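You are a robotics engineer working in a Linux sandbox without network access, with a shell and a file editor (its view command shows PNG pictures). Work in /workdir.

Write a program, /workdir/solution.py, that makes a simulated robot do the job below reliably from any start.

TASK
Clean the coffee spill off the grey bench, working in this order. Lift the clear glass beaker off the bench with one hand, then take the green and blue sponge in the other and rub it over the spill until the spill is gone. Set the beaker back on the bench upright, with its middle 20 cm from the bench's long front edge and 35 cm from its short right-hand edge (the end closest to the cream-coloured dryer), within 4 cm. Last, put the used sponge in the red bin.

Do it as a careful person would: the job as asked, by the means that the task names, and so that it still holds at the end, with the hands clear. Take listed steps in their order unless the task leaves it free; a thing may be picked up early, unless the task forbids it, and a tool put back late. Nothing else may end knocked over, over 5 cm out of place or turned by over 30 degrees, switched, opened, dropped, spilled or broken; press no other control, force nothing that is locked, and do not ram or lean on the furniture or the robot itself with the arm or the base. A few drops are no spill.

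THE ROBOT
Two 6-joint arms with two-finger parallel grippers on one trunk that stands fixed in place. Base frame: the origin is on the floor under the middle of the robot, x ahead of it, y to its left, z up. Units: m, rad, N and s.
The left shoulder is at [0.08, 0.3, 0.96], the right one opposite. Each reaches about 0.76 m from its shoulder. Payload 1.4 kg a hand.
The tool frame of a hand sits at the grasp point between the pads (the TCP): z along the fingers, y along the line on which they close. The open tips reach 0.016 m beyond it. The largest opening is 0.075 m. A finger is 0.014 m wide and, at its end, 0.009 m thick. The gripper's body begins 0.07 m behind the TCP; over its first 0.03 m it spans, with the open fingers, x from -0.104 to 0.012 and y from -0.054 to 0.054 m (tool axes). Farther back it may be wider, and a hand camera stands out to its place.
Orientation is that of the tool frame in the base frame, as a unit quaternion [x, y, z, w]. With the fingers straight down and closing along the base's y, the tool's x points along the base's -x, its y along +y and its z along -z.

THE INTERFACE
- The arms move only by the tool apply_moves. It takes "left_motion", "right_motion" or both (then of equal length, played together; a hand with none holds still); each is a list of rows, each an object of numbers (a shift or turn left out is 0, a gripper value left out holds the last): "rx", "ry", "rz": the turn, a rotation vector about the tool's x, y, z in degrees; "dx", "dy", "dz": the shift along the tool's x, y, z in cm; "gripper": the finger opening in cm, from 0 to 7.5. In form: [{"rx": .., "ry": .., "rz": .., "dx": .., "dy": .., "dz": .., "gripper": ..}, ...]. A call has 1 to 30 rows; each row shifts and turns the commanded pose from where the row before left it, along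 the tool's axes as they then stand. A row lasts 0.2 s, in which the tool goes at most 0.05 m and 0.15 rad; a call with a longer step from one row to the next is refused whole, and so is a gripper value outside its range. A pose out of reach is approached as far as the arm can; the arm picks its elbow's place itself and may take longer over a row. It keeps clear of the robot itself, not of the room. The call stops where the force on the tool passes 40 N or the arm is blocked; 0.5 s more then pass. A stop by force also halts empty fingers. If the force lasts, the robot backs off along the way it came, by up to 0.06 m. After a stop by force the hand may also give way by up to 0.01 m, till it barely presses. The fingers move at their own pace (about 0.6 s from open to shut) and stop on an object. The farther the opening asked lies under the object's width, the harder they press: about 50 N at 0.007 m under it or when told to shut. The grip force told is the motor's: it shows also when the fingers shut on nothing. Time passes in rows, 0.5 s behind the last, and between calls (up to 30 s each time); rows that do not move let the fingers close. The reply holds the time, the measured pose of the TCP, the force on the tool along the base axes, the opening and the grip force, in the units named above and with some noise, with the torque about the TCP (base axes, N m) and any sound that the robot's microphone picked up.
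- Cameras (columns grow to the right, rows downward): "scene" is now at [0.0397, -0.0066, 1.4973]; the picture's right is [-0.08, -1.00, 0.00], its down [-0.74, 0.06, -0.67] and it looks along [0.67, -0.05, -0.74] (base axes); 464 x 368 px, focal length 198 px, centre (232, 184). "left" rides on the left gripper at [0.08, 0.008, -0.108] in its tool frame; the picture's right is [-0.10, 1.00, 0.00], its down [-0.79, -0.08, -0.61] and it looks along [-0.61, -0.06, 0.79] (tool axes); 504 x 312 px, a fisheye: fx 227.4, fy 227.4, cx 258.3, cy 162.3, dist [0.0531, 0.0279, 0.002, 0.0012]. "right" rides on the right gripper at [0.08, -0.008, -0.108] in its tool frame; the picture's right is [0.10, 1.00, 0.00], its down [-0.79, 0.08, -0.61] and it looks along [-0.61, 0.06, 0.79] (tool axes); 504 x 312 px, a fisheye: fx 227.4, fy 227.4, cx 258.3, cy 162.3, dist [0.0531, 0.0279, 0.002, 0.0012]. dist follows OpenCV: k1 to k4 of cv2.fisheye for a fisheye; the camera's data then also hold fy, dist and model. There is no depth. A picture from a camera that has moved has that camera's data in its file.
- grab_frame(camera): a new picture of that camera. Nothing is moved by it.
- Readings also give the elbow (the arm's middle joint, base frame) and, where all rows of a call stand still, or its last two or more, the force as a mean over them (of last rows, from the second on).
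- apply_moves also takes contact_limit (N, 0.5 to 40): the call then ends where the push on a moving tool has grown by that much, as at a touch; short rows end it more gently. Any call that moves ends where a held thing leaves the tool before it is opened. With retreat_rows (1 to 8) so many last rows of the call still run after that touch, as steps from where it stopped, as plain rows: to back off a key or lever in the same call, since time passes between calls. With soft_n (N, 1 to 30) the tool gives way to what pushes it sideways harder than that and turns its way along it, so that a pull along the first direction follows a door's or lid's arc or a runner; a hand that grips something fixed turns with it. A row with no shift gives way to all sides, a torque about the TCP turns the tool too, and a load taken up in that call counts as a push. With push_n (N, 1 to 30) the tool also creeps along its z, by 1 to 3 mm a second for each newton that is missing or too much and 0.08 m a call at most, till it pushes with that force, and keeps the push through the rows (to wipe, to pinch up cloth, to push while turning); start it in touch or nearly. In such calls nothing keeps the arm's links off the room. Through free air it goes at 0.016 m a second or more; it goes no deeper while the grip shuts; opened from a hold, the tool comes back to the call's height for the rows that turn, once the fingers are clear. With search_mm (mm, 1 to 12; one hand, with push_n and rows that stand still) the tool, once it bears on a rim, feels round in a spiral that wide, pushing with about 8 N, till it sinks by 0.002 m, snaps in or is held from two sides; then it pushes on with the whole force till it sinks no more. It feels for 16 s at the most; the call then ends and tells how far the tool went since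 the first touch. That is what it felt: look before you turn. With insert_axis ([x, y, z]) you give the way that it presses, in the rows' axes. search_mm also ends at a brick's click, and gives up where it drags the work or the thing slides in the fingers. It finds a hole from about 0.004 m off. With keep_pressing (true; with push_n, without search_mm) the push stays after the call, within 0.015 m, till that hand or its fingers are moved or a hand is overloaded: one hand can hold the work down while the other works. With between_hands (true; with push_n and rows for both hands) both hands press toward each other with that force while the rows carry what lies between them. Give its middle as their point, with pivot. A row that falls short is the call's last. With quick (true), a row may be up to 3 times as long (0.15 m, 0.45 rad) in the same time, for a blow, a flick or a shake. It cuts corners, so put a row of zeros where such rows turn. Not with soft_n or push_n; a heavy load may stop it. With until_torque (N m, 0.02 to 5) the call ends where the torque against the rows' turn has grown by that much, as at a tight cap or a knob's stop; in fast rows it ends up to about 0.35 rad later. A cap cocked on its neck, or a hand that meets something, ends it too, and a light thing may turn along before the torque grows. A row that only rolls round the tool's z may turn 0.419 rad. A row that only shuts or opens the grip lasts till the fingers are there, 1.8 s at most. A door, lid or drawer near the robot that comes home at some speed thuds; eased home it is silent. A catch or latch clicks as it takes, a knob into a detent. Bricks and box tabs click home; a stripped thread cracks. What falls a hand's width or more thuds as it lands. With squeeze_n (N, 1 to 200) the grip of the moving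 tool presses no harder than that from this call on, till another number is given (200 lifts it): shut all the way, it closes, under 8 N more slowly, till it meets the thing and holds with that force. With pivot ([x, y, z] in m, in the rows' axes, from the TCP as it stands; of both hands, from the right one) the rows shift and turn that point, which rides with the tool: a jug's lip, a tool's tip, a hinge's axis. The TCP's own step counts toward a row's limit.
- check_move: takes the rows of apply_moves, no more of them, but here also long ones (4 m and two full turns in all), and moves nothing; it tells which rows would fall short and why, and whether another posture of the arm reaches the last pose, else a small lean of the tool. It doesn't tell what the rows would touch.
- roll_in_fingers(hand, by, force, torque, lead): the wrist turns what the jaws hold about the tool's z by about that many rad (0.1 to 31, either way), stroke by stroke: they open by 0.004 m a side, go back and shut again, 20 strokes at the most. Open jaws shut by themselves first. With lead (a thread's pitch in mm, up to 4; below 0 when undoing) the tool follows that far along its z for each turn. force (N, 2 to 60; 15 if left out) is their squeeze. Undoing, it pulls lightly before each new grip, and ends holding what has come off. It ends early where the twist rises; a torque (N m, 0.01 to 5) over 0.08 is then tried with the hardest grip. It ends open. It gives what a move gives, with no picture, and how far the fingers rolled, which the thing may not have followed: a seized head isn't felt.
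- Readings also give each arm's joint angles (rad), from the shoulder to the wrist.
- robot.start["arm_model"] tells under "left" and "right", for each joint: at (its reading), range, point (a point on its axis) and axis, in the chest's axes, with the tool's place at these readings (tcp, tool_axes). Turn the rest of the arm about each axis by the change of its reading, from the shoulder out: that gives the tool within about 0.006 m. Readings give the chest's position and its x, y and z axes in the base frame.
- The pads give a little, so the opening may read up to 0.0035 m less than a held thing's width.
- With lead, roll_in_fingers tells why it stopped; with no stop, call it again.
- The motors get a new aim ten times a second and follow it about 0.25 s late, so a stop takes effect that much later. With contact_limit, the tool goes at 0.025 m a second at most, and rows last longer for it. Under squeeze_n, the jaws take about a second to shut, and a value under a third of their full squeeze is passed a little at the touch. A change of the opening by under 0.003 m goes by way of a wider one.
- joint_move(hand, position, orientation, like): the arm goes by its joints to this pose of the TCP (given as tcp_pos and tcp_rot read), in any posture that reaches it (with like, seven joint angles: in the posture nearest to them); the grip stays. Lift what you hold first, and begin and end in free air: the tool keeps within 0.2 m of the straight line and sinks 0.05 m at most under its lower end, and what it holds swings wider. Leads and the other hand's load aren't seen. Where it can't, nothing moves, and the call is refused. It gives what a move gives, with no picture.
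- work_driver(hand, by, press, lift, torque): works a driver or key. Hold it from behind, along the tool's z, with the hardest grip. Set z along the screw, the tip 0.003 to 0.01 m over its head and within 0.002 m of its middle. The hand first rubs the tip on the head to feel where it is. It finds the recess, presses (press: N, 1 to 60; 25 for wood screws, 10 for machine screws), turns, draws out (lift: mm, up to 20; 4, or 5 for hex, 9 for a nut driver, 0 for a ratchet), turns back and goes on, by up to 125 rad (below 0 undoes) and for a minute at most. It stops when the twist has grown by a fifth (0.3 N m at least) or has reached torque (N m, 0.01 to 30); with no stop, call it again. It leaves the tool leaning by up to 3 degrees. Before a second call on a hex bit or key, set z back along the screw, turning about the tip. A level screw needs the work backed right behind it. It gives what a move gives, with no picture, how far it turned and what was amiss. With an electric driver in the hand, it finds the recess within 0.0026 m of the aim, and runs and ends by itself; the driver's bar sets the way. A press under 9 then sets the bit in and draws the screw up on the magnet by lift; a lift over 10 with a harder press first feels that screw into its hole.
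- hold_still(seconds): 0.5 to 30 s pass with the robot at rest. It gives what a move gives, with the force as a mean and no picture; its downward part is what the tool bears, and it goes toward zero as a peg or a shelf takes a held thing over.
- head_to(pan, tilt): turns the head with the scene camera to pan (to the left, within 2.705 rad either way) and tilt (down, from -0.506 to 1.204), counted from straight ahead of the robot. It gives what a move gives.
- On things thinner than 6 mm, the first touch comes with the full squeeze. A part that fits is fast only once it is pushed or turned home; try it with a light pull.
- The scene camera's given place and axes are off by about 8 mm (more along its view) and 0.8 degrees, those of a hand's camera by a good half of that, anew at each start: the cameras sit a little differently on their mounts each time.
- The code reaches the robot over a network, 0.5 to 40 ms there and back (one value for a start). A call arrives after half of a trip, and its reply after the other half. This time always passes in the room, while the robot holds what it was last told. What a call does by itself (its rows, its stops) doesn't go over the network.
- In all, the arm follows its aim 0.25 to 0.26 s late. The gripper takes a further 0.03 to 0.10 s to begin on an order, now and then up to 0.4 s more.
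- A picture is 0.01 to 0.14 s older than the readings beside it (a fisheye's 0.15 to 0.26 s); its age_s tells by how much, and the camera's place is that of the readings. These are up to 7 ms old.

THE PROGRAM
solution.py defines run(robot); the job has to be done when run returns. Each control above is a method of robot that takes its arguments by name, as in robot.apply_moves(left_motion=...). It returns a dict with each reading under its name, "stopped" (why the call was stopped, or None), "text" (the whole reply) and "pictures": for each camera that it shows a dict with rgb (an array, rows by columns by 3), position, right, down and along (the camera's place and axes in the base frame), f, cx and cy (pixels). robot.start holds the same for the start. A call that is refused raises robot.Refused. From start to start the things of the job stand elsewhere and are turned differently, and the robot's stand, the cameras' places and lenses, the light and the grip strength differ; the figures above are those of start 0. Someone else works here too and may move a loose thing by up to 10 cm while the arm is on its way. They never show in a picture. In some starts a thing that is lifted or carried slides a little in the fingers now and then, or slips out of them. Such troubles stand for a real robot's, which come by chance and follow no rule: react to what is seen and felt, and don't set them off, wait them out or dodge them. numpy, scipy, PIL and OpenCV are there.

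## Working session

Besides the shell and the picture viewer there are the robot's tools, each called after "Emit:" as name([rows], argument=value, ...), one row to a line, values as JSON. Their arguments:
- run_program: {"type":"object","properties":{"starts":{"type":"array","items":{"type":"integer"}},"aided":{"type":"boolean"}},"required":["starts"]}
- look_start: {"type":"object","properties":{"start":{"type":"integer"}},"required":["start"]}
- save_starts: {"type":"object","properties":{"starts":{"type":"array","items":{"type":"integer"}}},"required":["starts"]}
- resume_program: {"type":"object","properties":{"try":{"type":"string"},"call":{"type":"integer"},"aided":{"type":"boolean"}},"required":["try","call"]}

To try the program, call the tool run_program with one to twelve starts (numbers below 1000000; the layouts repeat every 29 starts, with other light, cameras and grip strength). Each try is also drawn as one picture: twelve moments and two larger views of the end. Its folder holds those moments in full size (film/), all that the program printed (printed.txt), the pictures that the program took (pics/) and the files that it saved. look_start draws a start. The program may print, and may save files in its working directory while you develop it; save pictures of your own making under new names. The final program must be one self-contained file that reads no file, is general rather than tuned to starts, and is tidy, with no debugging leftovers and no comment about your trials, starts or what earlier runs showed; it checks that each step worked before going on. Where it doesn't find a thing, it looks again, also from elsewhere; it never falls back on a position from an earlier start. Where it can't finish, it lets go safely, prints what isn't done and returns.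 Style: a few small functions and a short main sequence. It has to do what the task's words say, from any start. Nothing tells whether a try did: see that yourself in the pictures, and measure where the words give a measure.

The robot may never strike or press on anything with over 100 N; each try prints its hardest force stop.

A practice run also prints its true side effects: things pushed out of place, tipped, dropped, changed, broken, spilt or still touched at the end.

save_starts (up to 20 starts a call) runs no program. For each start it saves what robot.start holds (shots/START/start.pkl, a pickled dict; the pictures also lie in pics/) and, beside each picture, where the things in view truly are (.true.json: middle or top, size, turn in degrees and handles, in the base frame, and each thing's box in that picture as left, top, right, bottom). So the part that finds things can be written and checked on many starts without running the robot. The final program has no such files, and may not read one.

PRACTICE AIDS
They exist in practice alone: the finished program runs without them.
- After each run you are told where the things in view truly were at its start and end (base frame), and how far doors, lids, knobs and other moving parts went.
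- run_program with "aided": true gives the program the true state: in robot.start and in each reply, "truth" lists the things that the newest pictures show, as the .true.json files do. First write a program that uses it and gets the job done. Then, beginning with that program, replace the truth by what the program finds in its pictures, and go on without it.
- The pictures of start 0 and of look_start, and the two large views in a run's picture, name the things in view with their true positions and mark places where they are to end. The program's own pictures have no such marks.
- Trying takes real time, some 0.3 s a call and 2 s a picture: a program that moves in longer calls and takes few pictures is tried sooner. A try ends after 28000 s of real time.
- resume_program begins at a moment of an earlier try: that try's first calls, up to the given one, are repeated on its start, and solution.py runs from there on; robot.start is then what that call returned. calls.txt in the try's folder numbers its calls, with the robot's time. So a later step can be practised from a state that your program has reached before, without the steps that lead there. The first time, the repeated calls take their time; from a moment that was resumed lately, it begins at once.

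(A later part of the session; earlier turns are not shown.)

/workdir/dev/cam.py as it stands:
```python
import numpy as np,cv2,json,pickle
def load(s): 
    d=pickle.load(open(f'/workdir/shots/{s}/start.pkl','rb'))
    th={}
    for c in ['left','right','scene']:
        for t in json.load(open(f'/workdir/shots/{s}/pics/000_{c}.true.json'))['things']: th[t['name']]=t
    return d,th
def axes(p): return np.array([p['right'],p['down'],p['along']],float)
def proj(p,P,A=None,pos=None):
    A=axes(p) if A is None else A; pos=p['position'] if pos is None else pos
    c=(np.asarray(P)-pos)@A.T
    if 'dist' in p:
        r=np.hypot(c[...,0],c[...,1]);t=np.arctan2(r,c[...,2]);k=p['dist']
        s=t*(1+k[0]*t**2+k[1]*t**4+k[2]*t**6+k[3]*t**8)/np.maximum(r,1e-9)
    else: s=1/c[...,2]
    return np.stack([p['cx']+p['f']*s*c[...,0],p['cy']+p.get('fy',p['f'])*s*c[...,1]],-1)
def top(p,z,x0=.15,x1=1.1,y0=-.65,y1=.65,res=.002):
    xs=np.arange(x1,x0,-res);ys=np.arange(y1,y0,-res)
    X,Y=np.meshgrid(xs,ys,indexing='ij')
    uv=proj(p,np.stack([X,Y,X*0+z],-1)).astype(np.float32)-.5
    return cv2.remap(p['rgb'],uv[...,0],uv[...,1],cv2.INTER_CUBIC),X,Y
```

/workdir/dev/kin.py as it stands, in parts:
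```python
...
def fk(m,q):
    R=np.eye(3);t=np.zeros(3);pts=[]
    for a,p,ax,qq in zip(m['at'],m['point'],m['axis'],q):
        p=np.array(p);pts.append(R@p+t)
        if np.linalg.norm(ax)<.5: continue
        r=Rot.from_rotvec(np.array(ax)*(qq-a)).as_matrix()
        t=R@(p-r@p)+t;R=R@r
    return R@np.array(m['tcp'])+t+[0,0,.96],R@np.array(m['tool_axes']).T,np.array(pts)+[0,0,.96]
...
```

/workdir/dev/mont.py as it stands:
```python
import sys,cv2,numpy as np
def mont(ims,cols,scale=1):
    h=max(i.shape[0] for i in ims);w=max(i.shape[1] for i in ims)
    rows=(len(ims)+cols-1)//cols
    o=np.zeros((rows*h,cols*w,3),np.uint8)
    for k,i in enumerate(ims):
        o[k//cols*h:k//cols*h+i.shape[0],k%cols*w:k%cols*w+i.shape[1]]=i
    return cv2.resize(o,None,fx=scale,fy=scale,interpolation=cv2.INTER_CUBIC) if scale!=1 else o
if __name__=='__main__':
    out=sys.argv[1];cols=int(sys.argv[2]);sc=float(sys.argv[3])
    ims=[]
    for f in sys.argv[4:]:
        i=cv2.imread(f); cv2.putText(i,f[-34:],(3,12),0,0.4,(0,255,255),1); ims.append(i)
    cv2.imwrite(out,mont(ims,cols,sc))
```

```bash
cd /workdir; sed -e "s/'corners': \[\[[^t]*//" runs/007_start20/printed.txt | cut -c1-260 | head -100; python3 dev/mont.py v/a.png 7 .56 $(ls runs/007_start0/pics/*left.png | tail -n +2) $(ls runs/007_start20/pics/*left.png | tail -n +2)
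```

```text
go left [0.3906 0.2998 0.9275] err [ 0.6 -0.2 -2.5] [ 0.2  0.3 -0.4] F [1.0, -0.2, -1.2] w 0.0751 0.1 t 0.9 None
go left [0.4324 0.1906 0.8673] err [-0.5  0.5  2.3] [-0.6 -0.  -0.4] F [-2.7, 2.4, 2.1] w 0.0751 0.1 t 3.0 None
   pic left 4 [{'centre': [0.441, 0.196, 0.816], top_z': 0.832}]
go left [0.4323 0.1907 0.8673] err [-0.6  0.6  2.3] [-0.6 -0.1 -0.3] F [-0.63, 0.71, 1.39] w 0.0751 0.0 t 3.7 None
   pic left 6 [{'centre': [0.441, 0.196, 0.816], top_z': 0.832}]
===== 35 0.819 0.045 0.01
go left [0.4333 0.1899 0.8535] err [ 0.4 -0.2  3.5] [-0.6 -0.1 -0.3] F [1.1, -0.3, 2.5] w 0.0751 0.0 t 4.4 None
go left [0.4339 0.1898 0.85  ] err [ 1.4 -0.5  3.5] [-0.7 -0.2 -0.3] F [0.5, 0.9, 0.8] w 0.0751 0.1 t 5.1 None
go left [0.4353 0.189  0.8229] err [ 2.4 -1.1  3.9] [-0.6 -0.2 -0.3] F [0.2, 0.3, 2.6] w 0.0751 0.0 t 6.2 None
go left [0.4318 0.1905 0.8189] err [ 1.3 -0.7  3.8] [-0.6 -0.  -0.4] F [0.0, 0.4, 1.7] w 0.0751 0.1 t 7.0 None
grip left [0.4327 0.1907 0.8192] err [ 2.2 -0.5  4.1] [-0.3 -0.4 -0.1] F [-1.53, 1.72, 2.45] w 0.0463 6.7 t 8.3 None
go left [0.4295 0.1912 0.8733] err [-3.4  1.1 -6.7] [ 0.3  1.1 -0.2] F [-0.3, 0.8, -2.7] w 0.046 6.5 t 10.2 None
   pic left 13 [{'centre': [0.437, 0.2, 0.868], top_z': 0.886}]
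go left [0.4694 0.2206 0.8703] err [-4.   1.1  0.3] [0.4 0.2 0.1] F [-5.5, 2.0, 0.7] w 0.046 6.3 t 11.1 None
go left [0.4645 0.2103 0.8163] err [ 7.3  2.5 17.3] [ 0.5 -2.   0. ] F [-0.73, 0.3, 7.51] w 0.0462 7.2 t 13.8 None
   pic left 16 [{'centre': [0.472, 0.22, 0.816], top_z': 0.832}]
go left [0.4845 0.222  0.8157] err [-5.1 -9.3 16.7] [-0.8  0.  -1.6] F [-11.0, -0.5, 8.9] w 0.046 7.0 t 14.9 None
go left [0.4501 0.1882 0.8164] err [25.3  4.  17.4] [ 0.8 -5.6  1.4] F [5.5, 0.5, 3.5] w 0.0463 7.3 t 16.6 None
go left [0.453  0.2064 0.8197] err [ 19.3 -33.7  20.7] [-4.  -5.  -1.5] F [0.1, 0.1, 0.8] w 0.0462 6.4 t 18.1 stopped in row 4 (left hand): the force on the tool passed its limit at 40 N (the readings are from after the stop); the commanded pose is now the mea
go left [0.4608 0.1979 0.8159] err [-19.9  22.5  16.9] [ 6.   3.7 -0.2] F [-11.5, 4.9, 16.5] w 0.0456 2.8 t 19.4 None
go left [0.4637 0.2078 0.817 ] err [-25.9 -23.5  18. ] [-1.6  5.  -3.7] F [-11.0, -8.9, 20.6] w 0.0458 6.2 t 20.8 None
go left [0.4527 0.1937 0.8182] err [27.9  9.5 19.2] [ 1.7 -5.8  2. ] F [6.2, 1.6, 3.8] w 0.0458 7.3 t 22.5 None
go left [0.4521 0.2053 0.8209] err [ 18.4 -34.8  21.9] [-5.7 -4.9 -2.9] F [-1.7, -8.9, 9.0] w 0.0455 4.1 t 23.8 None
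go left [0.4583 0.195  0.8161] err [-22.4  19.6  17.1] [ 5.5  4.4 -1. ] F [-14.3, 4.8, 17.2] w 0.0457 3.0 t 25.5 None
   pic left 25 [{'centre': [0.465, 0.204, 0.816], top_z': 0.832}]
go left [0.4295 0.1934 0.8614] err [-3.4  3.3 -8.6] [ 0.8  1.5 -0.3] F [-0.7, 1.3, -1.8] w 0.0463 6.6 t 27.8 None
   pic left 27 [{'centre': [0.437, 0.202, 0.856], top_z': 0.874}]
go left [0.4319 0.1912 0.8205] err [-1.   1.1  1.5] [ 0.4  0.1 -0.1] F [-4.5, 4.2, 1.6] w 0.0463 6.7 t 29.8 None
grip left [0.4325 0.1918 0.821 ] err [-0.4  1.7  2. ] [0.4 0.  0. ] F [0.38, -0.09, -0.12] w 0.0749 0.0 t 31.5 None
go left [0.4293 0.1933 0.8704] err [-3.6  3.2 -9.6] [ 0.9  1.3 -0.1] F [-0.2, 0.4, -2.8] w 0.0749 0.2 t 33.4 None
   pic left 31 [{'centre': [0.439, 0.201, 0.816], top_z': 0.832}]
go left [0.4299 0.1951 0.8608] err [-0.8 -0.4 -4.2] [ 0.8  1.  -0.1] F [6.5, -3.7, -0.7] w 0.0749 0.1 t 34.1 None
   pic left 33 [{'centre': [0.439, 0.201, 0.816], top_z': 0.832}]
go left [0.4298 0.1956 0.8605] err [-0.9  0.1 -4.5] [ 0.8  1.  -0.1] F [2.42, -1.96, -0.48] w 0.0749 0.1 t 34.8 None
   pic left 35 [{'centre': [0.439, 0.201, 0.816], top_z': 0.832}]
===== 35 0.819 0.035 0.01
go left [0.431  0.1956 0.8542] err [0.3 0.1 4.2] [ 0.4 -0.2 -0. ] F [0.2, -1.1, 2.3] w 0.0749 0.0 t 35.6 None
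go left [0.4306 0.1953 0.8492] err [ 0.2 -0.   3.4] [ 0.5 -0.  -0. ] F [-0.1, 0.3, 2.3] w 0.0749 0.1 t 36.3 None
go left [0.431  0.1957 0.8223] err [0.3 0.2 3.3] [ 0.4 -0.2 -0. ] F [-0.2, -0.8, 1.7] w 0.0749 0.0 t 37.4 None
go left [0.4297 0.1957 0.8182] err [-0.7  0.5  2.5] [ 0.5  0.  -0.1] F [0.1, -0.1, 1.3] w 0.0749 0.0 t 38.1 None
grip left [0.4313 0.1958 0.8187] err [0.9 0.6 3. ] [ 0.5 -0.4  0.1] F [0.43, -0.71, 2.5] w 0.0367 10.6 t 39.6 None
go left [0.4256 0.1988 0.8709] err [-5.1  3.3 -9.1] [1.1 1.2 0. ] F [-1.3, -1.0, -3.7] w 0.0364 9.0 t 41.5 None
   pic left 42 [{'centre': [0.434, 0.206, 0.864], top_z': 0.883}]
go left [0.4665 0.2262 0.8677] err [-5.8  3.  -2.3] [0.8 0.7 0.3] F [-6.3, 1.9, -0.4] w 0.0364 9.4 t 42.5 None
go left [0.4629 0.2178 0.8157] err [ 7.3  5.7 16.7] [ 1.5 -1.7  0.1] F [-1.43, 1.14, 9.28] w 0.0367 10.1 t 45.2 None
   pic left 45 [{'centre': [0.471, 0.228, 0.816], top_z': 0.833}]
go left [0.4704 0.223  0.816 ] err [-18.5 -11.3  17. ] [ 0.4  3.  -2.9] F [-14.7, -1.8, 15.6] w 0.0365 8.8 t 46.3 None
go left [0.448  0.1987 0.8165] err [25.6  8.8 17.5] [ 1.7 -5.6  1.6] F [2.9, 2.1, 5.1] w 0.0368 10.1 t 48.0 None
go left [0.4512 0.2194 0.8169] err [ 17.7 -26.   17.9] [-3.6 -4.2 -2.2] F [-2.6, -8.3, 9.1] w 0.0362 8.5 t 49.3 None
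go left [0.4551 0.2085 0.8188] err [-22.7  29.7  19.8] [ 7.6  4.6 -0.7] F [-12.9, 5.8, 15.5] w 0.036 5.2 t 51.0 None
go left [0.4869 0.2304 0.8156] err [-2.  -3.9 16.6] [-0.   0.2 -1. ] F [-4.0, -1.4, 10.7] w 0.0366 9.5 t 52.3 None
go left [0.4486 0.1956 0.8163] err [26.2  5.7 17.3] [ 1.  -6.   1.5] F [5.2, 0.6, 3.9] w 0.0367 9.8 t 54.1 None
go left [0.4516 0.2212 0.8172] err [ 18.1 -24.2  18.2] [-3.7 -4.7 -1.8] F [-1.7, -6.6, 8.2] w 0.0366 8.6 t 55.4 None
go left [0.4557 0.2097 0.8185] err [-22.1  30.9  19.5] [ 8.   4.2 -0.4] F [-12.5, 7.1, 14.1] w 0.0355 5.1 t 57.1 None
   pic left 54 [{'centre': [0.463, 0.222, 0.818], top_z': 0.837}]
go left [0.4325 0.1998 0.8664] err [ 1.8  4.3 -3.6] [1.3 0.5 0. ] F [3.9, -0.9, -0.3] w 0.0365 9.0 t 59.4 None
   pic left 56 [{'centre': [0.441, 0.209, 0.86], top_z': 0.879}]
go left [0.4321 0.1988 0.8222] err [1.4 3.3 3.2] [ 0.8 -0.2  0. ] F [-0.4, 0.1, 3.1] w 0.0366 9.8 t 61.1 None
grip left [0.4303 0.199  0.8195] err [-0.4  3.5  0.5] [1.  0.2 0.2] F [-1.51, 0.92, 1.24] w 0.0745 0.1 t 62.5 None
go left [0.4283 0.1998 0.8717] err [-2.4  4.3 -8.3] [1.4 1.5 0.1] F [-0.5, 0.6, -3.0] w 0.0745 0.1 t 64.4 None
   pic left 60 [{'centre': [0.438, 0.209, 0.816], top_z': 0.832}]
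go left [0.4197 0.1999 0.8605] err [-0.9  0.7 -4.5] [0.2 1.4 0.4] F [6.2, -3.2, -1.4] w 0.0745 0.0 t 65.4 None
   pic left 62 [{'centre': [0.438, 0.209, 0.816], top_z': 0.832}]
go left [0.4189 0.2001 0.8604] err [-1.7  0.9 -4.6] [0.2 1.5 0.4] F [3.48, -1.76, -0.69] w 0.0745 0.0 t 66.1 None
   pic left 64 [{'centre': [0.438, 0.209, 0.816], top_z': 0.832}]
===== 45 0.818 0.042 0.02
go left [0.4214 0.1987 0.8517] err [ 0.8 -0.5  1.7] [-0.2  0.3  0.3] F [-0.6, -0.7, 2.5] w 0.0745 0.1 t 66.9 None
go left [0.4189 0.1996 0.8192] err [-1.7  0.4  1.2] [-0.1  0.5  0.2] F [-1.2, 1.4, 3.0] w 0.0745 0.1 t 68.2 None
go left [0.419  0.1999 0.8169] err [-3.3  1.2  0.1] [0.1 0.8 0.2] F [-1.2, 0.9, 2.6] w 0.0744 0.0 t 68.9 None
go left [0.4199 0.2003 0.8174] err [-3.9  2.3 -0.5] [0.1 0.6 0.3] F [-3.9, 0.6, 1.0] w 0.0745 0.0 t 69.6 None
grip left [0.4209 0.2001 0.8174] err [-2.9  2.1 -0.5] [0.1 0.3 0.4] F [-3.3, 2.04, 2.14] w 0.0426 7.5 t 71.1 None
go left [0.4165 0.2021 0.871 ] err [-4.1  2.9 -9. ] [0.8 1.5 0.3] F [2.2, -0.2, -1.9] w 0.0426 7.5 t 73.0 None
   pic left 71 [{'centre': [0.435, 0.215, 0.867], top_z': 0.885}]
go left [0.4598 0.2273 0.8665] err [-4.3  3.6 -3.5] [0.8 0.8 0.6] F [-7.2, 2.7, 0.2] w 0.0425 7.0 t 74.0 None
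go left [0.4539 0.2177 0.815 ] err [ 7.2  3.8 17. ] [ 1.1 -1.9  0.6] F [-3.33, 0.69, 9.74] w 0.0425 7.3 t 76.7 None
   pic left 74 [{'centre': [0.472, 0.231, 0.816], top_z': 0.832}]
go left [0.4575 0.2199 0.8172] err [-24.  -13.7  19.2] [ 2.2 -0.6 -0.9] F [-0.9, -0.4, 1.5] w 0.0426 7.3 t 77.8 stopped in row 3 (left hand): the force on the tool passed its limit at 40 N (the readings are from after the stop); the commanded pose is now the m
go left [0.4346 0.1967 0.8142] err [22.7  2.4 16.2] [-0.  -5.5  2.1] F [4.3, 0.6, 3.7] w 0.0427 7.2 t 79.1 None
go left [0.4411 0.2121 0.8168] err [ 14.  -36.7  18.8] [-3.6 -4.8 -2. ] F [-0.5, -0.1, 1.3] w 0.0429 7.7 t 80.5 stopped in row 4 (left hand): the force on the tool passed its limit at 40 N (the readings are from after the stop); the commanded pose is now the m
go left [0.4619 0.1919 0.814 ] err [-4.5 12.8 16. ] [ 4.  -0.6  1. ] F [-11.8, 4.8, 13.6] w 0.0426 5.0 t 81.9 None
go left [0.4666 0.1925 0.8159] err [-14.9 -41.1  17.9] [ 3.6 -1.2  0.5] F [-1.7, 1.9, 0.0] w 0.0429 7.5 t 82.8 stopped in row 3 (left hand): the force on the tool passed its limit at 40 N (the readings are from after the stop); the commanded pose is now the me
go left [0.4328 0.1878 0.8147] err [20.9 -6.5 16.7] [-2.1 -5.   0.7] F [3.1, -1.7, 5.2] w 0.0429 7.0 t 84.3 None
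go left [0.437  0.1958 0.8185] err [  9.9 -53.   20.5] [-3.9 -5.2 -1.7] F [-0.3, -0.1, -0.2] w 0.0429 7.7 t 85.4 stopped in row 4 (left hand): the force on the tool passed its limit at 40 N (the readings are from after the stop); the commanded pose is now the 
go left [0.4469 0.191  0.8159] err [-19.5  11.9  17.9] [ 2.3 -0.3  0.6] F [-1.0, 0.2, 1.5] w 0.0429 7.6 t 86.6 stopped in row 3 (left hand): the force on the tool passed its limit at 40 N (the readings are from after the stop); the commanded pose is now the me
   pic left 83 [{'centre': [0.465, 0.202, 0.819], top_z': 0.841}]
go left [0.4173 0.2007 0.8627] err [-3.3  1.5 -7.3] [ 0.3  1.1 -0.6] F [-2.1, 0.0, -2.8] w 0.0428 6.7 t 88.5 None
   pic left 85 [{'centre': [0.435, 0.212, 0.859], top_z': 0.876}]
go left [0.4233 0.1974 0.8218] err [ 2.7 -1.8  3.8] [-0.4 -0.3 -0.5] F [-1.0, -0.6, 2.5] w 0.0428 6.9 t 90.3 None
grip left [0.4227 0.1971 0.8205] err [ 2.1 -2.1  2.5] [-0.2  0.  -0.5] F [-0.57, 0.23, 1.87] w 0.0747 0.1 t 91.6 None
go left [0.4184 0.1996 0.8734] err [-2.2  0.4 -6.6] [ 0.2  1.  -0.6] F [0.0, -0.4, -2.5] w 0.0747 0.1 t 93.5 None
   pic left 89 [{'centre': [0.44, 0.209, 0.816], top_z': 0.832}]
go left [0.4296 0.2029 0.8655] err [-1.3 -1.9  0.5] [-0.7 -0.3 -0.2] F [-6.3, 2.3, 0.3] w 0.0747 0.0 t 94.6 None
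   pic left 91 [{'centre': [0.44, 0.209, 0.816], top_z': 0.832}]
go left [0.4296 0.2029 0.8657] err [-1.3 -1.9  0.7] [-0.7 -0.3 -0.2] F [-3.26, 1.33, 0.12] w 0.0747 0.1 t 95.4 None
   pic left 93 [{'centre': [0.44, 0.209, 0.816], top_z': 0.832}]
===== 35 0.826 0.045 0.01
go left [0.4316 0.2024 0.8536] err [ 0.7 -2.4  3.6] [-0.7 -0.5 -0.2] F [0.5, -1.3, 2.4] w 0.0747 0.0 t 96.1 None
go left [0.4318 0.2046 0.85  ] err [ 1.6 -2.7  3.6] [-0.7 -0.4 -0.1] F [0.2, -0.8, 3.6] w 0.0747 0.0 t 96.8 None
go left [0.4326 0.2032 0.8296] err [ 1.7 -1.6  3.6] [-0.7 -0.3 -0.3] F [0.1, -0.7, 2.0] w 0.0747 0.1 t 97.9 None
go left [0.43   0.2047 0.8252] err [ 0.8 -1.8  2.8] [-0.7 -0.3 -0.3] F [0.1, -0.9, 1.8] w 0.0747 0.0 t 98.6 None
```

View /workdir/v/a.png

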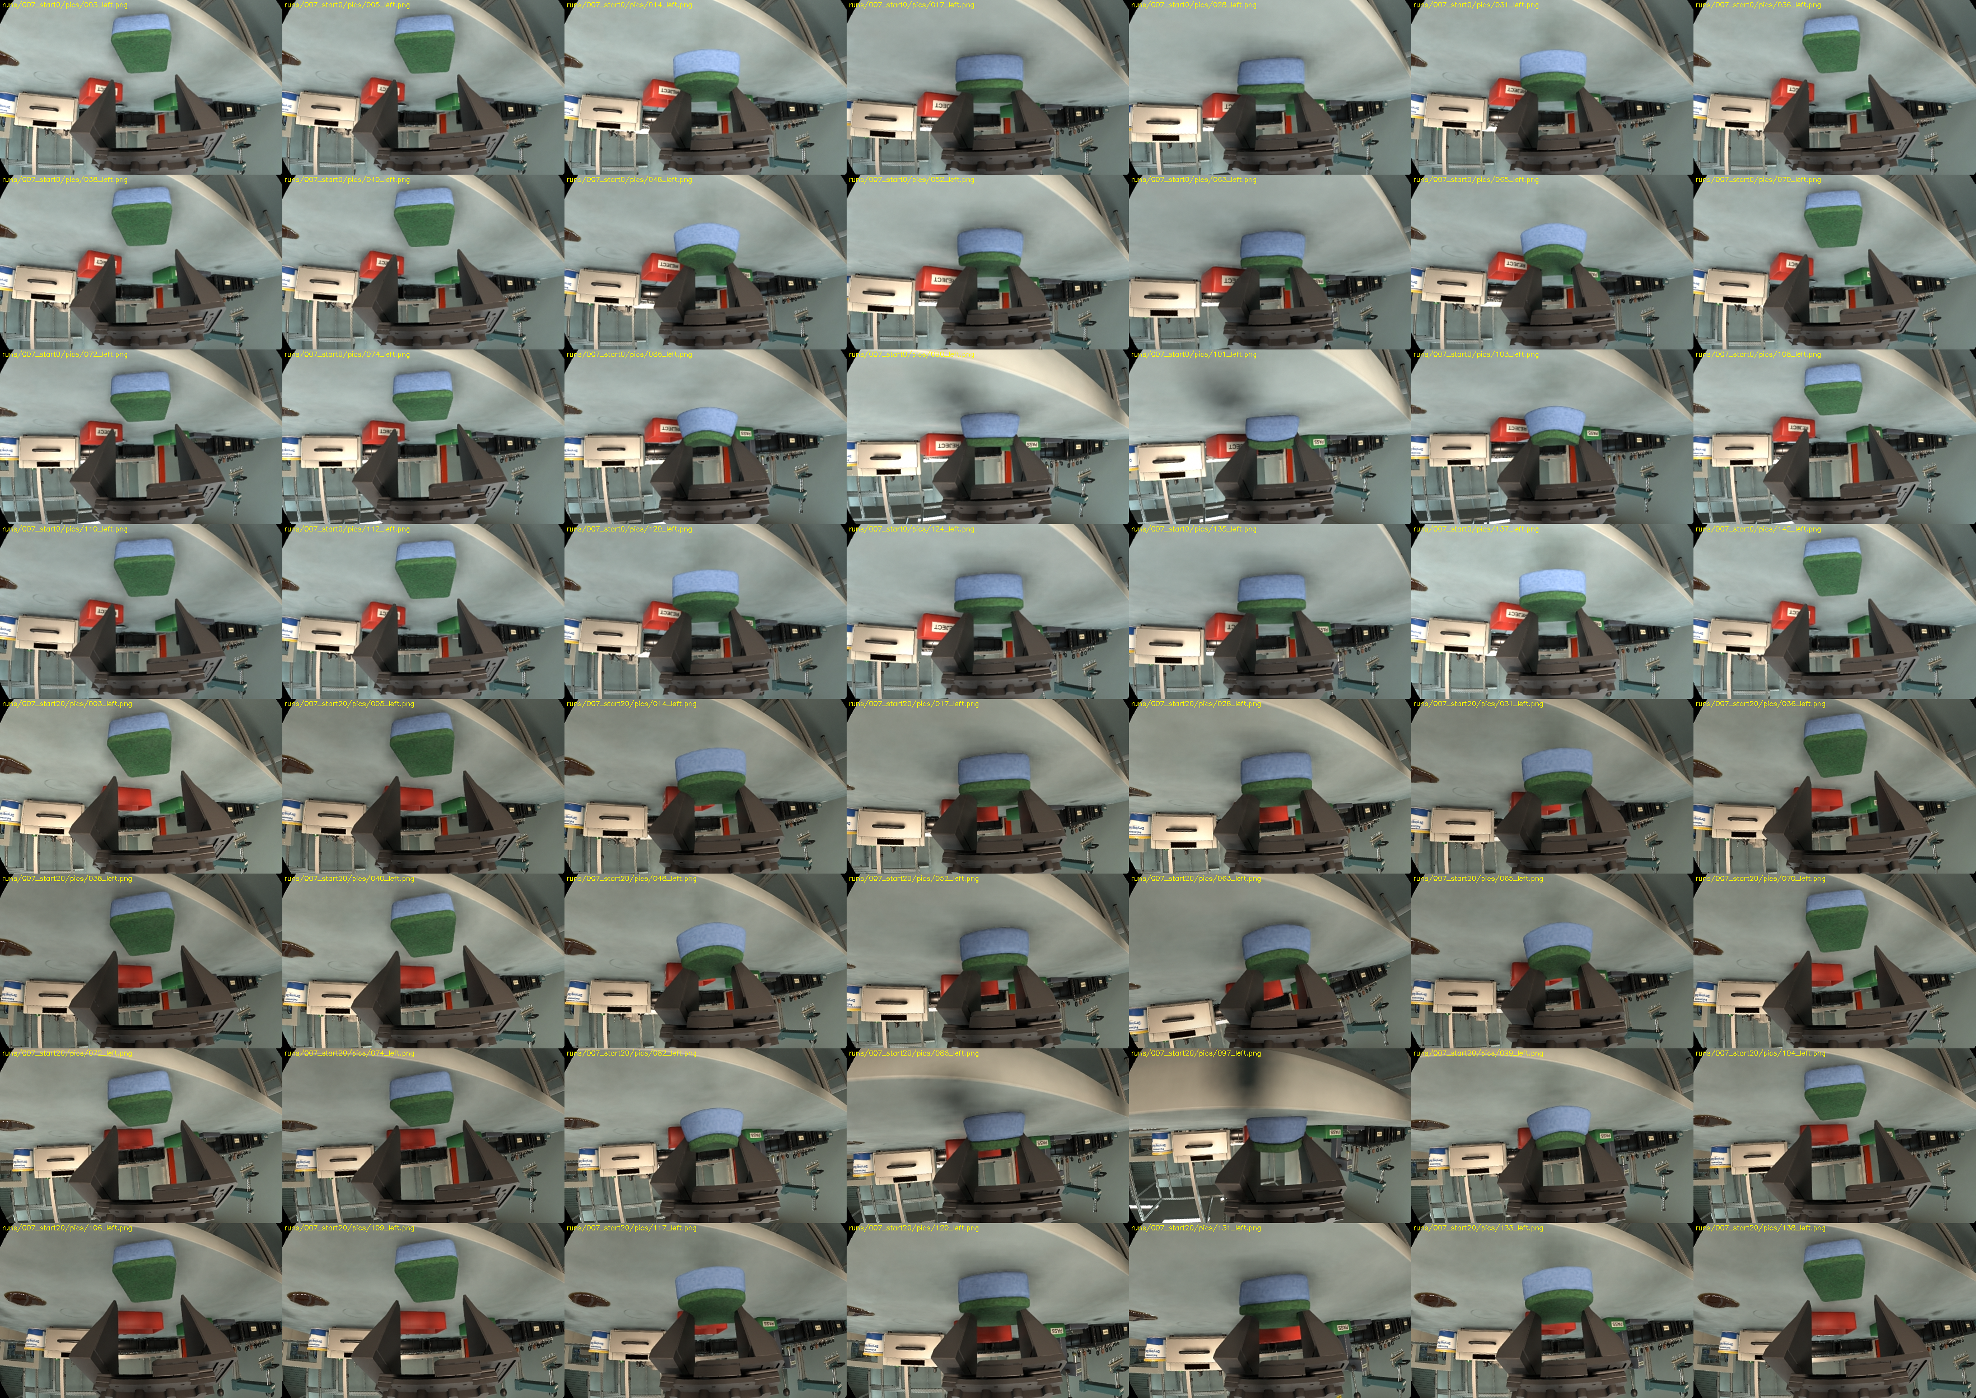

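```bash
cd /workdir; cat > dev/t3.py <<'E'
import sys;sys.path.insert(0,'dev')
from cam import *
from mont import mont
from scipy.spatial.transform import Rotation as Rot
log=pickle.load(open('runs/005_start0/log.pkl','rb'))
L=[l for l in log[1:] if 'right' in l['pictures']]
l=L[0];p=l['pictures']['right'];Q=Rot.from_quat(l['right_tcp_rot']).as_matrix();t=np.array(l['right_tcp_pos'])
ims=[]
for y in(-.0375,.0375):
    xs=np.arange(-.12,.04,.00025);zs=np.arange(-.1,.04,.00025)
    Z,X=np.meshgrid(zs,xs,indexing='ij')
    uv=proj(p,t+np.stack([X,X*0+y,Z],-1)@Q.T).astype(np.float32)-.5
    im=cv2.remap(p['rgb'],uv[...,0],uv[...,1],cv2.INTER_CUBIC)[...,::-1].copy()
    im=(255*(im/255.)**.5).astype(np.uint8)
    im[::40]//=2;im[:,::40]//=2;im[400]=255;im[:,480]=255
    ims.append(im)
ims.append(cv2.resize((255*(p['rgb'][120:,100:400,::-1]/255.)**.5).astype(np.uint8),None,fx=2.1,fy=2.1,interpolation=cv2.INTER_CUBIC))
cv2.imwrite('v/a.png',mont(ims,3))
print(Q.T@(p['position']-t),axes(p)@Q)
E
python3 dev/t3.py
```

```text
[ 0.07879482 -0.0073464  -0.10846579] [[ 0.09583789  0.99539024 -0.00175089]
 [-0.78772209  0.07478871 -0.61138069]
 [-0.60840805  0.06008673  0.79121038]]
```

View /workdir/v/a.png

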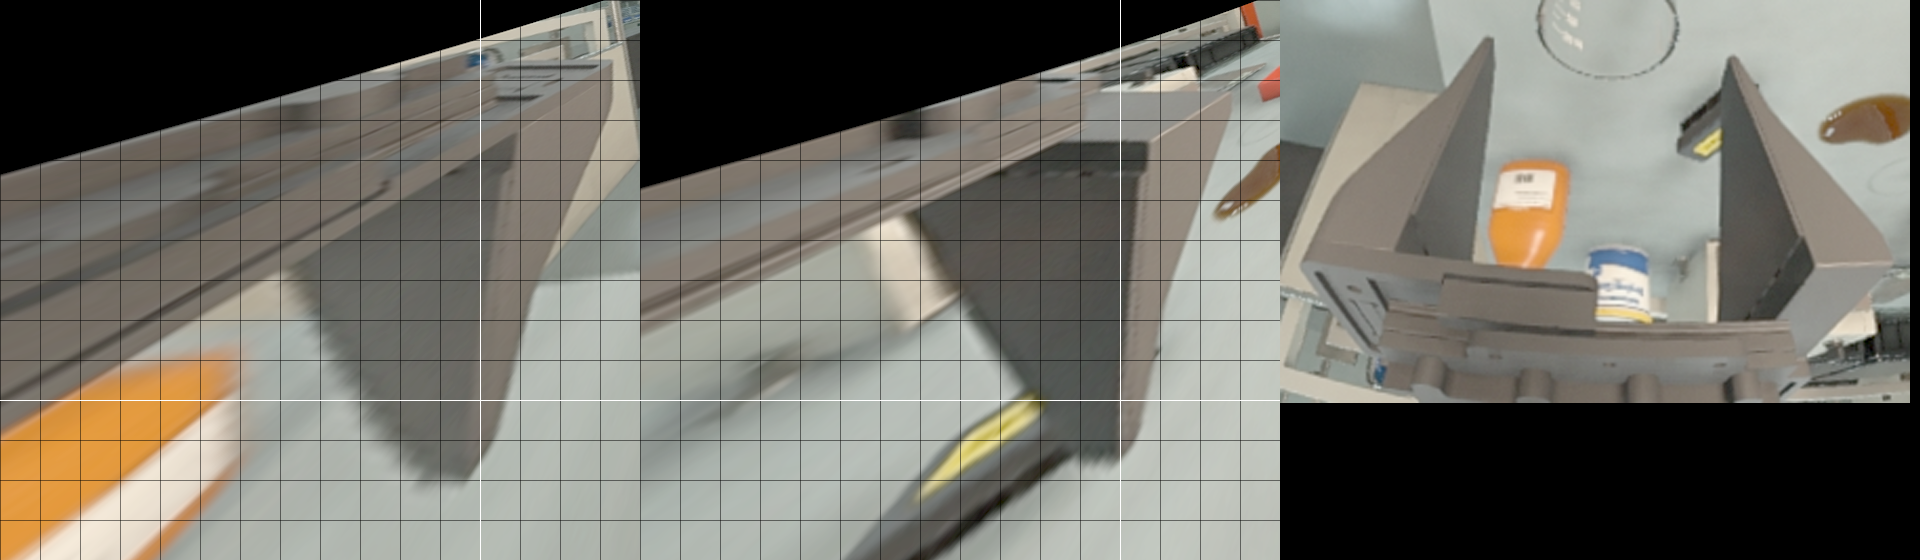

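```bash
cd /workdir; cat > dev/arm.py <<'E'
import numpy as np
from scipy.spatial.transform import Rotation as Rot
DOWN=np.diag([-1.,1,-1])
def orient(az,tilt,roll=0):
    az,tilt,roll=np.broadcast_arrays(az,tilt,roll)
    return (Rot.from_euler('ZYZ',np.stack([az,180.-tilt,roll],-1).reshape(-1,3),degrees=True).as_matrix()).reshape(az.shape+(3,3))
class Reach:
    def __init__(self, model, chest):
        used = [0, 1, 3, 4, 5, 6]
        point = np.array(model["point"])[used] + chest
        tcp, tool = np.array(model["tcp"]) + chest, np.array(model["tool_axes"]).T
        wrist = point[5] + tool[:, 2] * ((point[4] - point[5]) @ tool[:, 2])
        self.foot = np.array([*point[0, :2], point[1, 2]])
        self.shoulder = np.linalg.norm(point[1] - self.foot)
        self.links = np.linalg.norm(np.diff([*point[1:4], wrist], axis=0), axis=1)
        self.wrist = (wrist - tcp) @ tool
        at = np.array(model["at"])[used]
        self.limits = np.array(model["range"])[used]
        self.limits[1:4] += (self.angles(tcp, tool)[0] - at)[1:4, None]
        self.limits[4] -= np.pi / 2
    def angles(self, p, R):
        w = p + R @ self.wrist - self.foot
        yaw = np.arctan2(w[..., 1], w[..., 0])
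        out = np.stack([np.cos(yaw), np.sin(yaw), 0 * yaw], -1)
        side = np.stack([-np.sin(yaw), np.cos(yaw), 0 * yaw], -1)
        sx, sy, sz = np.moveaxis(np.einsum("...i,...ij->...j", side, R), -1, 0)
        dip = np.arctan2(-R[..., 2, 2], (R[..., 2] * out).sum(-1))
        a, b, c = self.links
        x = np.hypot(w[..., 0], w[..., 1]) - self.shoulder - c * np.cos(dip)
        z = w[..., 2] + c * np.sin(dip)
        d = np.hypot(x, z)
        elbow = np.arccos(np.clip((d * d - a * a - b * b) / (2 * a * b), -1, 1))
        upper = -np.arctan2(z, x) - np.arctan2(b * np.sin(elbow), a + b * np.cos(elbow))
        return np.stack([yaw, upper, elbow, dip - upper - elbow, np.arcsin(np.clip(sz,-1,1)), np.arctan2(sx, sy)], -1), a + b - d
    def slack(self, p, R):
        q, stretch = self.angles(p, R)
        room = np.minimum(q - self.limits[:, 0], self.limits[:, 1] - q)
        return np.minimum(stretch, 0.15 * room[..., [1, 3, 4, 5]].min(-1))
E
cat > dev/t4.py <<'E'
import sys;sys.path.insert(0,'dev')
from cam import *
from arm import *
import kin
d,th=load(0)
A={h:Reach(d['arm_model'][h],np.array(d['chest position'])) for h in('left','right')}
print(vars(A['left']),vars(A['right']))
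print(np.allclose(orient(20,30,10),Rot.from_euler('ZY',[20,-30],degrees=True).as_matrix()@DOWN@Rot.from_euler('z',10,degrees=True).as_matrix()))
rng=np.random.default_rng(0)
for h in A:
    m=d['arm_model'][h]
    for i in range(3):
        q=np.array(m['at'])+rng.normal(0,.4,7);q[2]=0
        p,R,_=kin.fk(m,q);a,s=A[h].angles(p,R)
        print(h,q[[0,1,3,4,5,6]].round(2),(a-q[[0,1,3,4,5,6]]).round(3),s)
L=A['left']
for z in(.81,.826,.87,.9,.94):
    print(z,[(t,round(max([r for r in np.arange(.2,.8,.005) if L.slack(np.array([.06+r,.3,z]),orient(0,t))>.003],default=0),3)) for t in (0,10,20,25,30,35,40,45,50,60,70,80)])
def uv(az):
    u=np.array([np.cos(np.radians(az)),np.sin(np.radians(az)),0]);return u
for s in list(range(15))+[44]+list(range(16,29)):
    d,th=load(s);t=th['sponge'];c=np.array(t['corners']);e1=c[1]-c[0];e2=c[2]-c[1]
    if np.hypot(*e1[:2])<np.hypot(*e2[:2]): e1=e2
    az=np.degrees(np.arctan2(e1[1],e1[0]));c=np.array([*t['centre'][:2],0])
    rad=np.degrees(np.arctan2(c[1]-.3,c[0]-.06))
    o=''
    for a in(az,az+180):
        ok=[g for g in range(0,50,5) if min(L.slack(c-.01*uv(a)+[0,0,z],orient(a,g)) for z in(.826,.87))>.008]
        o+=' rel %4d %s'%((a-rad+180)%360-180,(min(ok),max(ok)) if ok else None)
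    print(s,'r %.2f'%np.hypot(c[0]-.06,c[1]-.3),o)
E
python3 dev/t4.py
```

```text
{'foot': array([0.0599, 0.2998, 0.9601]), 'shoulder': np.float64(0.020000249998437525), 'links': array([0.263991  , 0.25226657, 0.07402729]), 'wrist': array([-4.40136793e-02,  4.33685731e-05, -1.66225268e-01]), 'limits': array([[-2.58309   ,  3.01942   ],
       [-3.1067231 ,  0.4886569 ],
       [-0.2051005 ,  2.8143195 ],
       [-1.29575281,  1.77602719],
       [-1.53588633,  1.53589367],
       [-2.05949   ,  2.05949   ]])} {'foot': array([ 0.0599, -0.3002,  0.9601]), 'shoulder': np.float64(0.020020489504505145), 'links': array([0.26394107, 0.25230087, 0.07402813]), 'wrist': array([-4.40212000e-02, -1.37446388e-06, -1.66281490e-01]), 'limits': array([[-2.58309   ,  3.01942   ],
       [-3.10677774,  0.48860226],
       [-0.20510438,  2.81431562],
       [-1.2956175 ,  1.7761625 ],
       [-1.53588633,  1.53589367],
       [-2.05949   ,  2.05949   ]])}
True
left [0.06 0.41 1.66 0.85 1.72 0.52] [-0.11  -1.57  -0.24   0.24  -1.571 -1.033] 0.12535687852160354
left [ 0.38  0.18  1.37  1.08  0.65 -0.09] [-0.767 -1.571 -0.24   0.241 -1.571  0.186] 0.08059321534926606
left [-0.49  0.17  1.5   1.23  1.99 -0.06] [ 0.987 -1.57  -0.24   0.24  -1.571  0.113] 0.09835863092172797
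right [-0.09  0.23  1.94  1.09  1.28 -1.01] [ 1.000e-03 -1.571e+00 -2.400e-01  2.400e-01 -9.980e-01  1.000e-03] 0.1761410946758315
right [-0.82  0.58  1.5   0.99  1.8  -0.55] [ 1.000e-03 -1.571e+00 -2.390e-01  2.400e-01 -2.025e+00  1.000e-03] 0.09897402087514057
right [-0.5   0.23  1.9   1.65  1.08 -0.03] [ 1.000e-03 -1.571e+00 -2.400e-01  2.400e-01 -5.850e-01  1.000e-03] 0.1670034244585608
0.81 [(0, np.float64(0.48)), (10, np.float64(0.52)), (20, np.float64(0.565)), (25, np.float64(0.585)), (30, np.float64(0.605)), (35, np.float64(0.625)), (40, np.float64(0.65)), (45, np.float64(0.665)), (50, np.float64(0.685)), (60, np.float64(0.715)), (70, np.float64(0.74)), (80, np.float64(0.755))]
0.826 [(0, np.float64(0.475)), (10, np.float64(0.515)), (20, np.float64(0.56)), (25, np.float64(0.58)), (30, np.float64(0.605)), (35, np.float64(0.625)), (40, np.float64(0.645)), (45, np.float64(0.665)), (50, np.float64(0.685)), (60, np.float64(0.715)), (70, np.float64(0.74)), (80, np.float64(0.755))]
0.87 [(0, np.float64(0.465)), (10, np.float64(0.505)), (20, np.float64(0.55)), (25, np.float64(0.57)), (30, np.float64(0.595)), (35, np.float64(0.615)), (40, np.float64(0.635)), (45, np.float64(0.655)), (50, np.float64(0.675)), (60, np.float64(0.71)), (70, np.float64(0.74)), (80, np.float64(0.76))]
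0.9 [(0, np.float64(0.45)), (10, np.float64(0.495)), (20, np.float64(0.54)), (25, np.float64(0.56)), (30, np.float64(0.585)), (35, np.float64(0.605)), (40, np.float64(0.63)), (45, np.float64(0.65)), (50, np.float64(0.67)), (60, np.float64(0.705)), (70, np.float64(0.735)), (80, np.float64(0.76))]
0.94 [(0, np.float64(0.42)), (10, np.float64(0.48)), (20, np.float64(0.52)), (25, np.float64(0.545)), (30, np.float64(0.57)), (35, np.float64(0.59)), (40, np.float64(0.615)), (45, np.float64(0.635)), (50, np.float64(0.66)), (60, np.float64(0.7)), (70, np.float64(0.73)), (80, np.float64(0.755))]
0 r 0.39  rel -139 None rel   40 (0, 45)
1 r 0.26  rel  -84 (0, 45) rel   95 (0, 35)
2 r 0.37  rel  169 None rel  -10 (0, 45)
3 r 0.40  rel  136 None rel  -43 (0, 45)
4 r 0.42  rel  -68 (0, 45) rel  111 (0, 15)
5 r 0.48  rel  158 None rel  -21 (5, 45)
6 r 0.35  rel -129 None rel   50 (0, 45)
7 r 0.38  rel  -82 (0, 45) rel   97 (0, 40)
8 r 0.39  rel -171 None rel    8 (0, 45)
9 r 0.37  rel -116 (0, 5) rel   63 (0, 45)
10 r 0.51  rel -132 None rel   47 (15, 45)
11 r 0.49  rel -178 None rel    1 (5, 45)
12 r 0.48  rel  127 None rel  -52 (0, 45)
13 r 0.35  rel -162 None rel   17 (0, 45)
14 r 0.42  rel -173 None rel    6 (0, 45)
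44 r 0.34  rel -147 None rel   32 (0, 45)
16 r 0.43  rel -152 None rel   27 (0, 45)
17 r 0.38  rel  134 None rel  -45 (0, 45)
18 r 0.45  rel  129 None rel  -50 (0, 45)
19 r 0.37  rel -169 None rel   10 (0, 45)
20 r 0.39  rel -128 None rel   51 (0, 45)
21 r 0.30  rel  132 None rel  -47 (0, 45)
22 r 0.50  rel  122 None rel  -57 (10, 45)
23 r 0.33  rel  -68 (0, 45) rel  111 (0, 15)
24 r 0.35  rel -138 None rel   41 (0, 45)
25 r 0.37  rel  123 None rel  -56 (0, 45)
26 r 0.43  rel -171 None rel    8 (0, 45)
27 r 0.38  rel   85 (0, 45) rel  -94 (0, 40)
28 r 0.43  rel -141 None rel   38 (0, 45)
```

```bash
cd /workdir; cat > dev/t5.py <<'E'
import sys;sys.path.insert(0,'dev')
from cam import *
from arm import *
d,th=load(0)
L=Reach(d['arm_model']['left'],np.array(d['chest position']))
def handpts(w):
    P=[]
    for s in(-1,1):
        for z in np.linspace(.016,-.07,8):
            f=(.016-z)/.086
            for x in np.linspace(.008*f,-.014-.056*f,3):
                P+= [(x,s*w/2,z),(x,s*(w/2+.008+.02*f),z)]
    P+=[(x,y,z) for x in(-.104,-.046,.012) for y in(-.06,0,.06) for z in(-.07,-.1)]
    P+=[(.08+a,b,-.108+c) for a in(-.015,.02) for b in(-.02,.025) for c in(-.02,.015)]
    return np.array(P)
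H=handpts(.07)
def plan(c,yaw,g,back=.015,verbose=False):
    Rrel=orient(0,g).T;trel=Rrel@np.array([back,0,-.01])
    rad=np.degrees(np.arctan2(c[1]-.3,c[0]-.06))
    az,t,ro=[a.ravel() for a in np.meshgrid(np.arange(-90,91,7.5),np.arange(10,91,5),np.arange(-105,106,7.5))]
    Rt=orient(az+rad,t,ro);Rs=Rt@Rrel
    B=Rot.from_euler('z',yaw,degrees=True).as_matrix()
    ext=abs(B.T@Rs)@(np.array([.045,.03,.016])-.006)+.006
    m=np.array([.047,.067])-ext[:,:2]
    best=None
    dirn=-np.sign(B.T@[c[0]-.06,c[1]-.3,0])[:2]
    for f in [(0,0),(0,1),(1,0),(1,1)]:
        sh=np.maximum(m-.01,0)*f*dirn
        cen=np.c_[c[:2]+sh@B[:2,:2].T,0*t]
        p=cen-Rt@trel
        W=p[:,None]+np.einsum('nij,kj->nki',Rt,H)
        loc=(W[...,:2]-c[:2])@B[:2,:2]
        floor=np.where((abs(loc)<[.06,.08]).all(-1),.855,.815)
        z=np.maximum((floor-W[...,2]).max(1),.825+ext[:,2])
        p[:,2]+=z
        mm=(m-abs(sh)).min(1)
        sc=np.minimum(mm,.015)-.012*Rt[:,2,1]**2-.15*(z-.855)-.01*Rs[:,2,0]**2
        sc[L.slack(p,Rt)<.004]=-9
        i=np.argmax(sc)
        if best is None or sc[i]>best[0]: best=(sc[i],'az %4d t %2d roll %4d | m %3.0f z %.3f closing %3.0f pitch %3.0f Lyaw %3.0f'%(az[i],t[i],ro[i],mm[i]*1000,z[i],np.degrees(np.arcsin(Rt[i,2,1])),np.degrees(np.arcsin(Rs[i,2,0])),(np.degrees(np.arctan2(Rs[i,1,0],Rs[i,0,0]))-yaw)%180-90))
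    return best
for s in list(range(15))+[44]+list(range(16,29)):
    d,th=load(s);b=th['reject bin'];c=np.array(b['centre'])
    rad=np.degrees(np.arctan2(c[1]-.3,c[0]-.06))
    print(s,'r %.3f rel %d'%(np.hypot(c[0]-.06,c[1]-.3),(b['yaw']-rad)%180-90),*['\n     g%d %5.1f %s'%(g,(r:=plan(c,b['yaw'],g))[0]*1000,r[1]) for g in ((0,20,35) if np.hypot(c[0]-.06,c[1]-.3)>.64 else (30,))])
E
time python3 dev/t5.py
```

```text
0 r 0.648 rel -3 
     g0   8.7 az    0 t 40 roll    0 | m  15 z 0.869 closing   0 pitch  40 Lyaw   3 
     g20  12.6 az    0 t 40 roll    0 | m  15 z 0.863 closing   0 pitch  20 Lyaw   3 
     g35  14.3 az    0 t 40 roll    0 | m  15 z 0.859 closing   0 pitch   5 Lyaw   3
1 r 0.461 rel 65 
     g30  14.4 az   67 t 25 roll    0 | m  16 z 0.858 closing   0 pitch  -5 Lyaw   2
2 r 0.575 rel 80 
     g30  12.0 az   60 t 35 roll  -22 | m  15 z 0.869 closing -13 pitch   3 Lyaw  -1
3 r 0.590 rel 1 
     g30  14.4 az    0 t 30 roll    0 | m  16 z 0.859 closing   0 pitch  -0 Lyaw  -1
4 r 0.684 rel 2 
     g0   6.8 az    0 t 50 roll    0 | m  15 z 0.870 closing   0 pitch  50 Lyaw  -3 
     g20  11.1 az    0 t 50 roll    0 | m  15 z 0.864 closing   0 pitch  30 Lyaw  -3 
     g35  13.7 az    0 t 50 roll    0 | m  15 z 0.860 closing   0 pitch  15 Lyaw  -3
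5 r 0.649 rel -69 
     g0   8.0 az    7 t 30 roll -105 | m  15 z 0.881 closing -29 pitch  -7 Lyaw   0 
     g20   8.1 az  -45 t 50 roll   22 | m  14 z 0.876 closing  17 pitch  26 Lyaw   1 
     g35   9.7 az  -45 t 50 roll   30 | m  15 z 0.875 closing  23 pitch  10 Lyaw   0
6 r 0.624 rel 0 
     g30  14.3 az    0 t 35 roll    0 | m  17 z 0.859 closing   0 pitch   5 Lyaw  -1
7 r 0.663 rel -69 
     g0   6.7 az   15 t 35 roll  -97 | m  15 z 0.884 closing -35 pitch  -4 Lyaw   0 
     g20   7.6 az  -37 t 50 roll   30 | m  15 z 0.879 closing  23 pitch  24 Lyaw   1 
     g35   8.4 az  -45 t 55 roll   30 | m  14 z 0.877 closing  24 pitch  15 Lyaw  -1
8 r 0.641 rel -78 
     g0   7.1 az    0 t 30 roll -105 | m  14 z 0.881 closing -29 pitch  -7 Lyaw   2 
     g20   7.8 az  -37 t 40 roll   45 | m  14 z 0.881 closing  27 pitch  10 Lyaw  -1 
     g35   8.3 az  -52 t 55 roll   30 | m  14 z 0.877 closing  24 pitch  15 Lyaw   1
9 r 0.623 rel -72 
     g30  10.2 az  -52 t 50 roll   22 | m  15 z 0.873 closing  17 pitch  17 Lyaw  -1
10 r 0.692 rel 5 
     g0   6.8 az    7 t 50 roll    0 | m  16 z 0.870 closing   0 pitch  50 Lyaw   2 
     g20  11.1 az    7 t 50 roll    0 | m  15 z 0.864 closing   0 pitch  30 Lyaw   2 
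     g35  13.7 az    7 t 50 roll    0 | m  15 z 0.860 closing   0 pitch  15 Lyaw   2
11 r 0.727 rel 83 
     g0   3.7 az   -7 t 65 roll    0 | m  15 z 0.876 closing  -0 pitch  65 Lyaw  89 
     g20   2.7 az   37 t 70 roll  -37 | m  15 z 0.888 closing -35 pitch  36 Lyaw  -1 
     g35   3.0 az   37 t 65 roll  -52 | m  15 z 0.889 closing -46 pitch  12 Lyaw  -4
12 r 0.706 rel -64 
     g0   3.3 az   22 t 65 roll   -7 | m  15 z 0.878 closing  -7 pitch  64 Lyaw -76 
     g20   5.8 az  -30 t 60 roll   30 | m  15 z 0.882 closing  26 pitch  32 Lyaw   0 
     g35   7.3 az  -37 t 65 roll   30 | m  15 z 0.879 closing  27 pitch  24 Lyaw   0
13 r 0.633 rel 52 
     g30  12.2 az   45 t 50 roll   -7 | m  16 z 0.865 closing  -6 pitch  20 Lyaw  -1
14 r 0.575 rel 77 
     g30  12.1 az   52 t 30 roll  -30 | m  15 z 0.869 closing -14 pitch  -3 Lyaw   0
44 r 0.566 rel -47 
     g30  14.4 az  -45 t 30 roll    0 | m  15 z 0.859 closing  -0 pitch  -0 Lyaw   3
16 r 0.589 rel 8 
     g30  14.4 az    7 t 30 roll    0 | m  16 z 0.859 closing   0 pitch  -0 Lyaw  -1
17 r 0.736 rel 80 
     g0   3.4 az   -7 t 65 roll    7 | m  15 z 0.877 closing   7 pitch  64 Lyaw  75 
     g20   2.2 az   30 t 70 roll  -37 | m  14 z 0.888 closing -35 pitch  36 Lyaw  -6 
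     g35   2.6 az   37 t 75 roll  -45 | m  15 z 0.889 closing -43 pitch  24 Lyaw  -4
18 r 0.665 rel 15 
     g0   7.8 az   15 t 45 roll    0 | m  16 z 0.870 closing   0 pitch  45 Lyaw  -1 
     g20  11.9 az   15 t 45 roll    0 | m  16 z 0.864 closing   0 pitch  25 Lyaw  -1 
     g35  14.1 az   15 t 45 roll    0 | m  16 z 0.859 closing   0 pitch  10 Lyaw  -1
19 r 0.617 rel -79 
     g30   9.3 az  -52 t 45 roll   30 | m  14 z 0.875 closing  21 pitch  10 Lyaw   1
20 r 0.620 rel -82 
     g30   8.9 az  -45 t 40 roll   45 | m  15 z 0.878 closing  27 pitch   1 Lyaw  -0
21 r 0.597 rel -74 
     g30  11.2 az  -60 t 50 roll   15 | m  15 z 0.869 closing  11 pitch  19 Lyaw   1
22 r 0.631 rel 70 
     g30   9.8 az   45 t 45 roll  -30 | m  15 z 0.875 closing -21 pitch  10 Lyaw   1
23 r 0.504 rel -53 
     g30  14.4 az  -52 t 25 roll    0 | m  16 z 0.858 closing   0 pitch  -5 Lyaw   1
24 r 0.556 rel -33 
     g30  14.2 az  -30 t 30 roll    0 | m  15 z 0.859 closing   0 pitch  -0 Lyaw   3
25 r 0.536 rel -5 
     g30  14.4 az   -7 t 25 roll    0 | m  15 z 0.858 closing   0 pitch  -5 Lyaw  -2
26 r 0.686 rel -38 
     g0   5.4 az  -15 t 50 roll   15 | m  15 z 0.878 closing  11 pitch  48 Lyaw   1 
     g20   9.7 az  -22 t 50 roll   15 | m  15 z 0.872 closing  11 pitch  28 Lyaw  -0 
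     g35  12.4 az  -37 t 60 roll    0 | m  16 z 0.860 closing   0 pitch  25 Lyaw   1
27 r 0.533 rel -21 
     g30  14.4 az  -22 t 25 roll    0 | m  16 z 0.858 closing   0 pitch  -5 Lyaw  -1
28 r 0.445 rel -17 
     g30  14.4 az  -15 t 25 roll    0 | m  15 z 0.858 closing   0 pitch  -5 Lyaw   3
real	1m11.964s
user	1m6.628s
sys	0m5.407s
```

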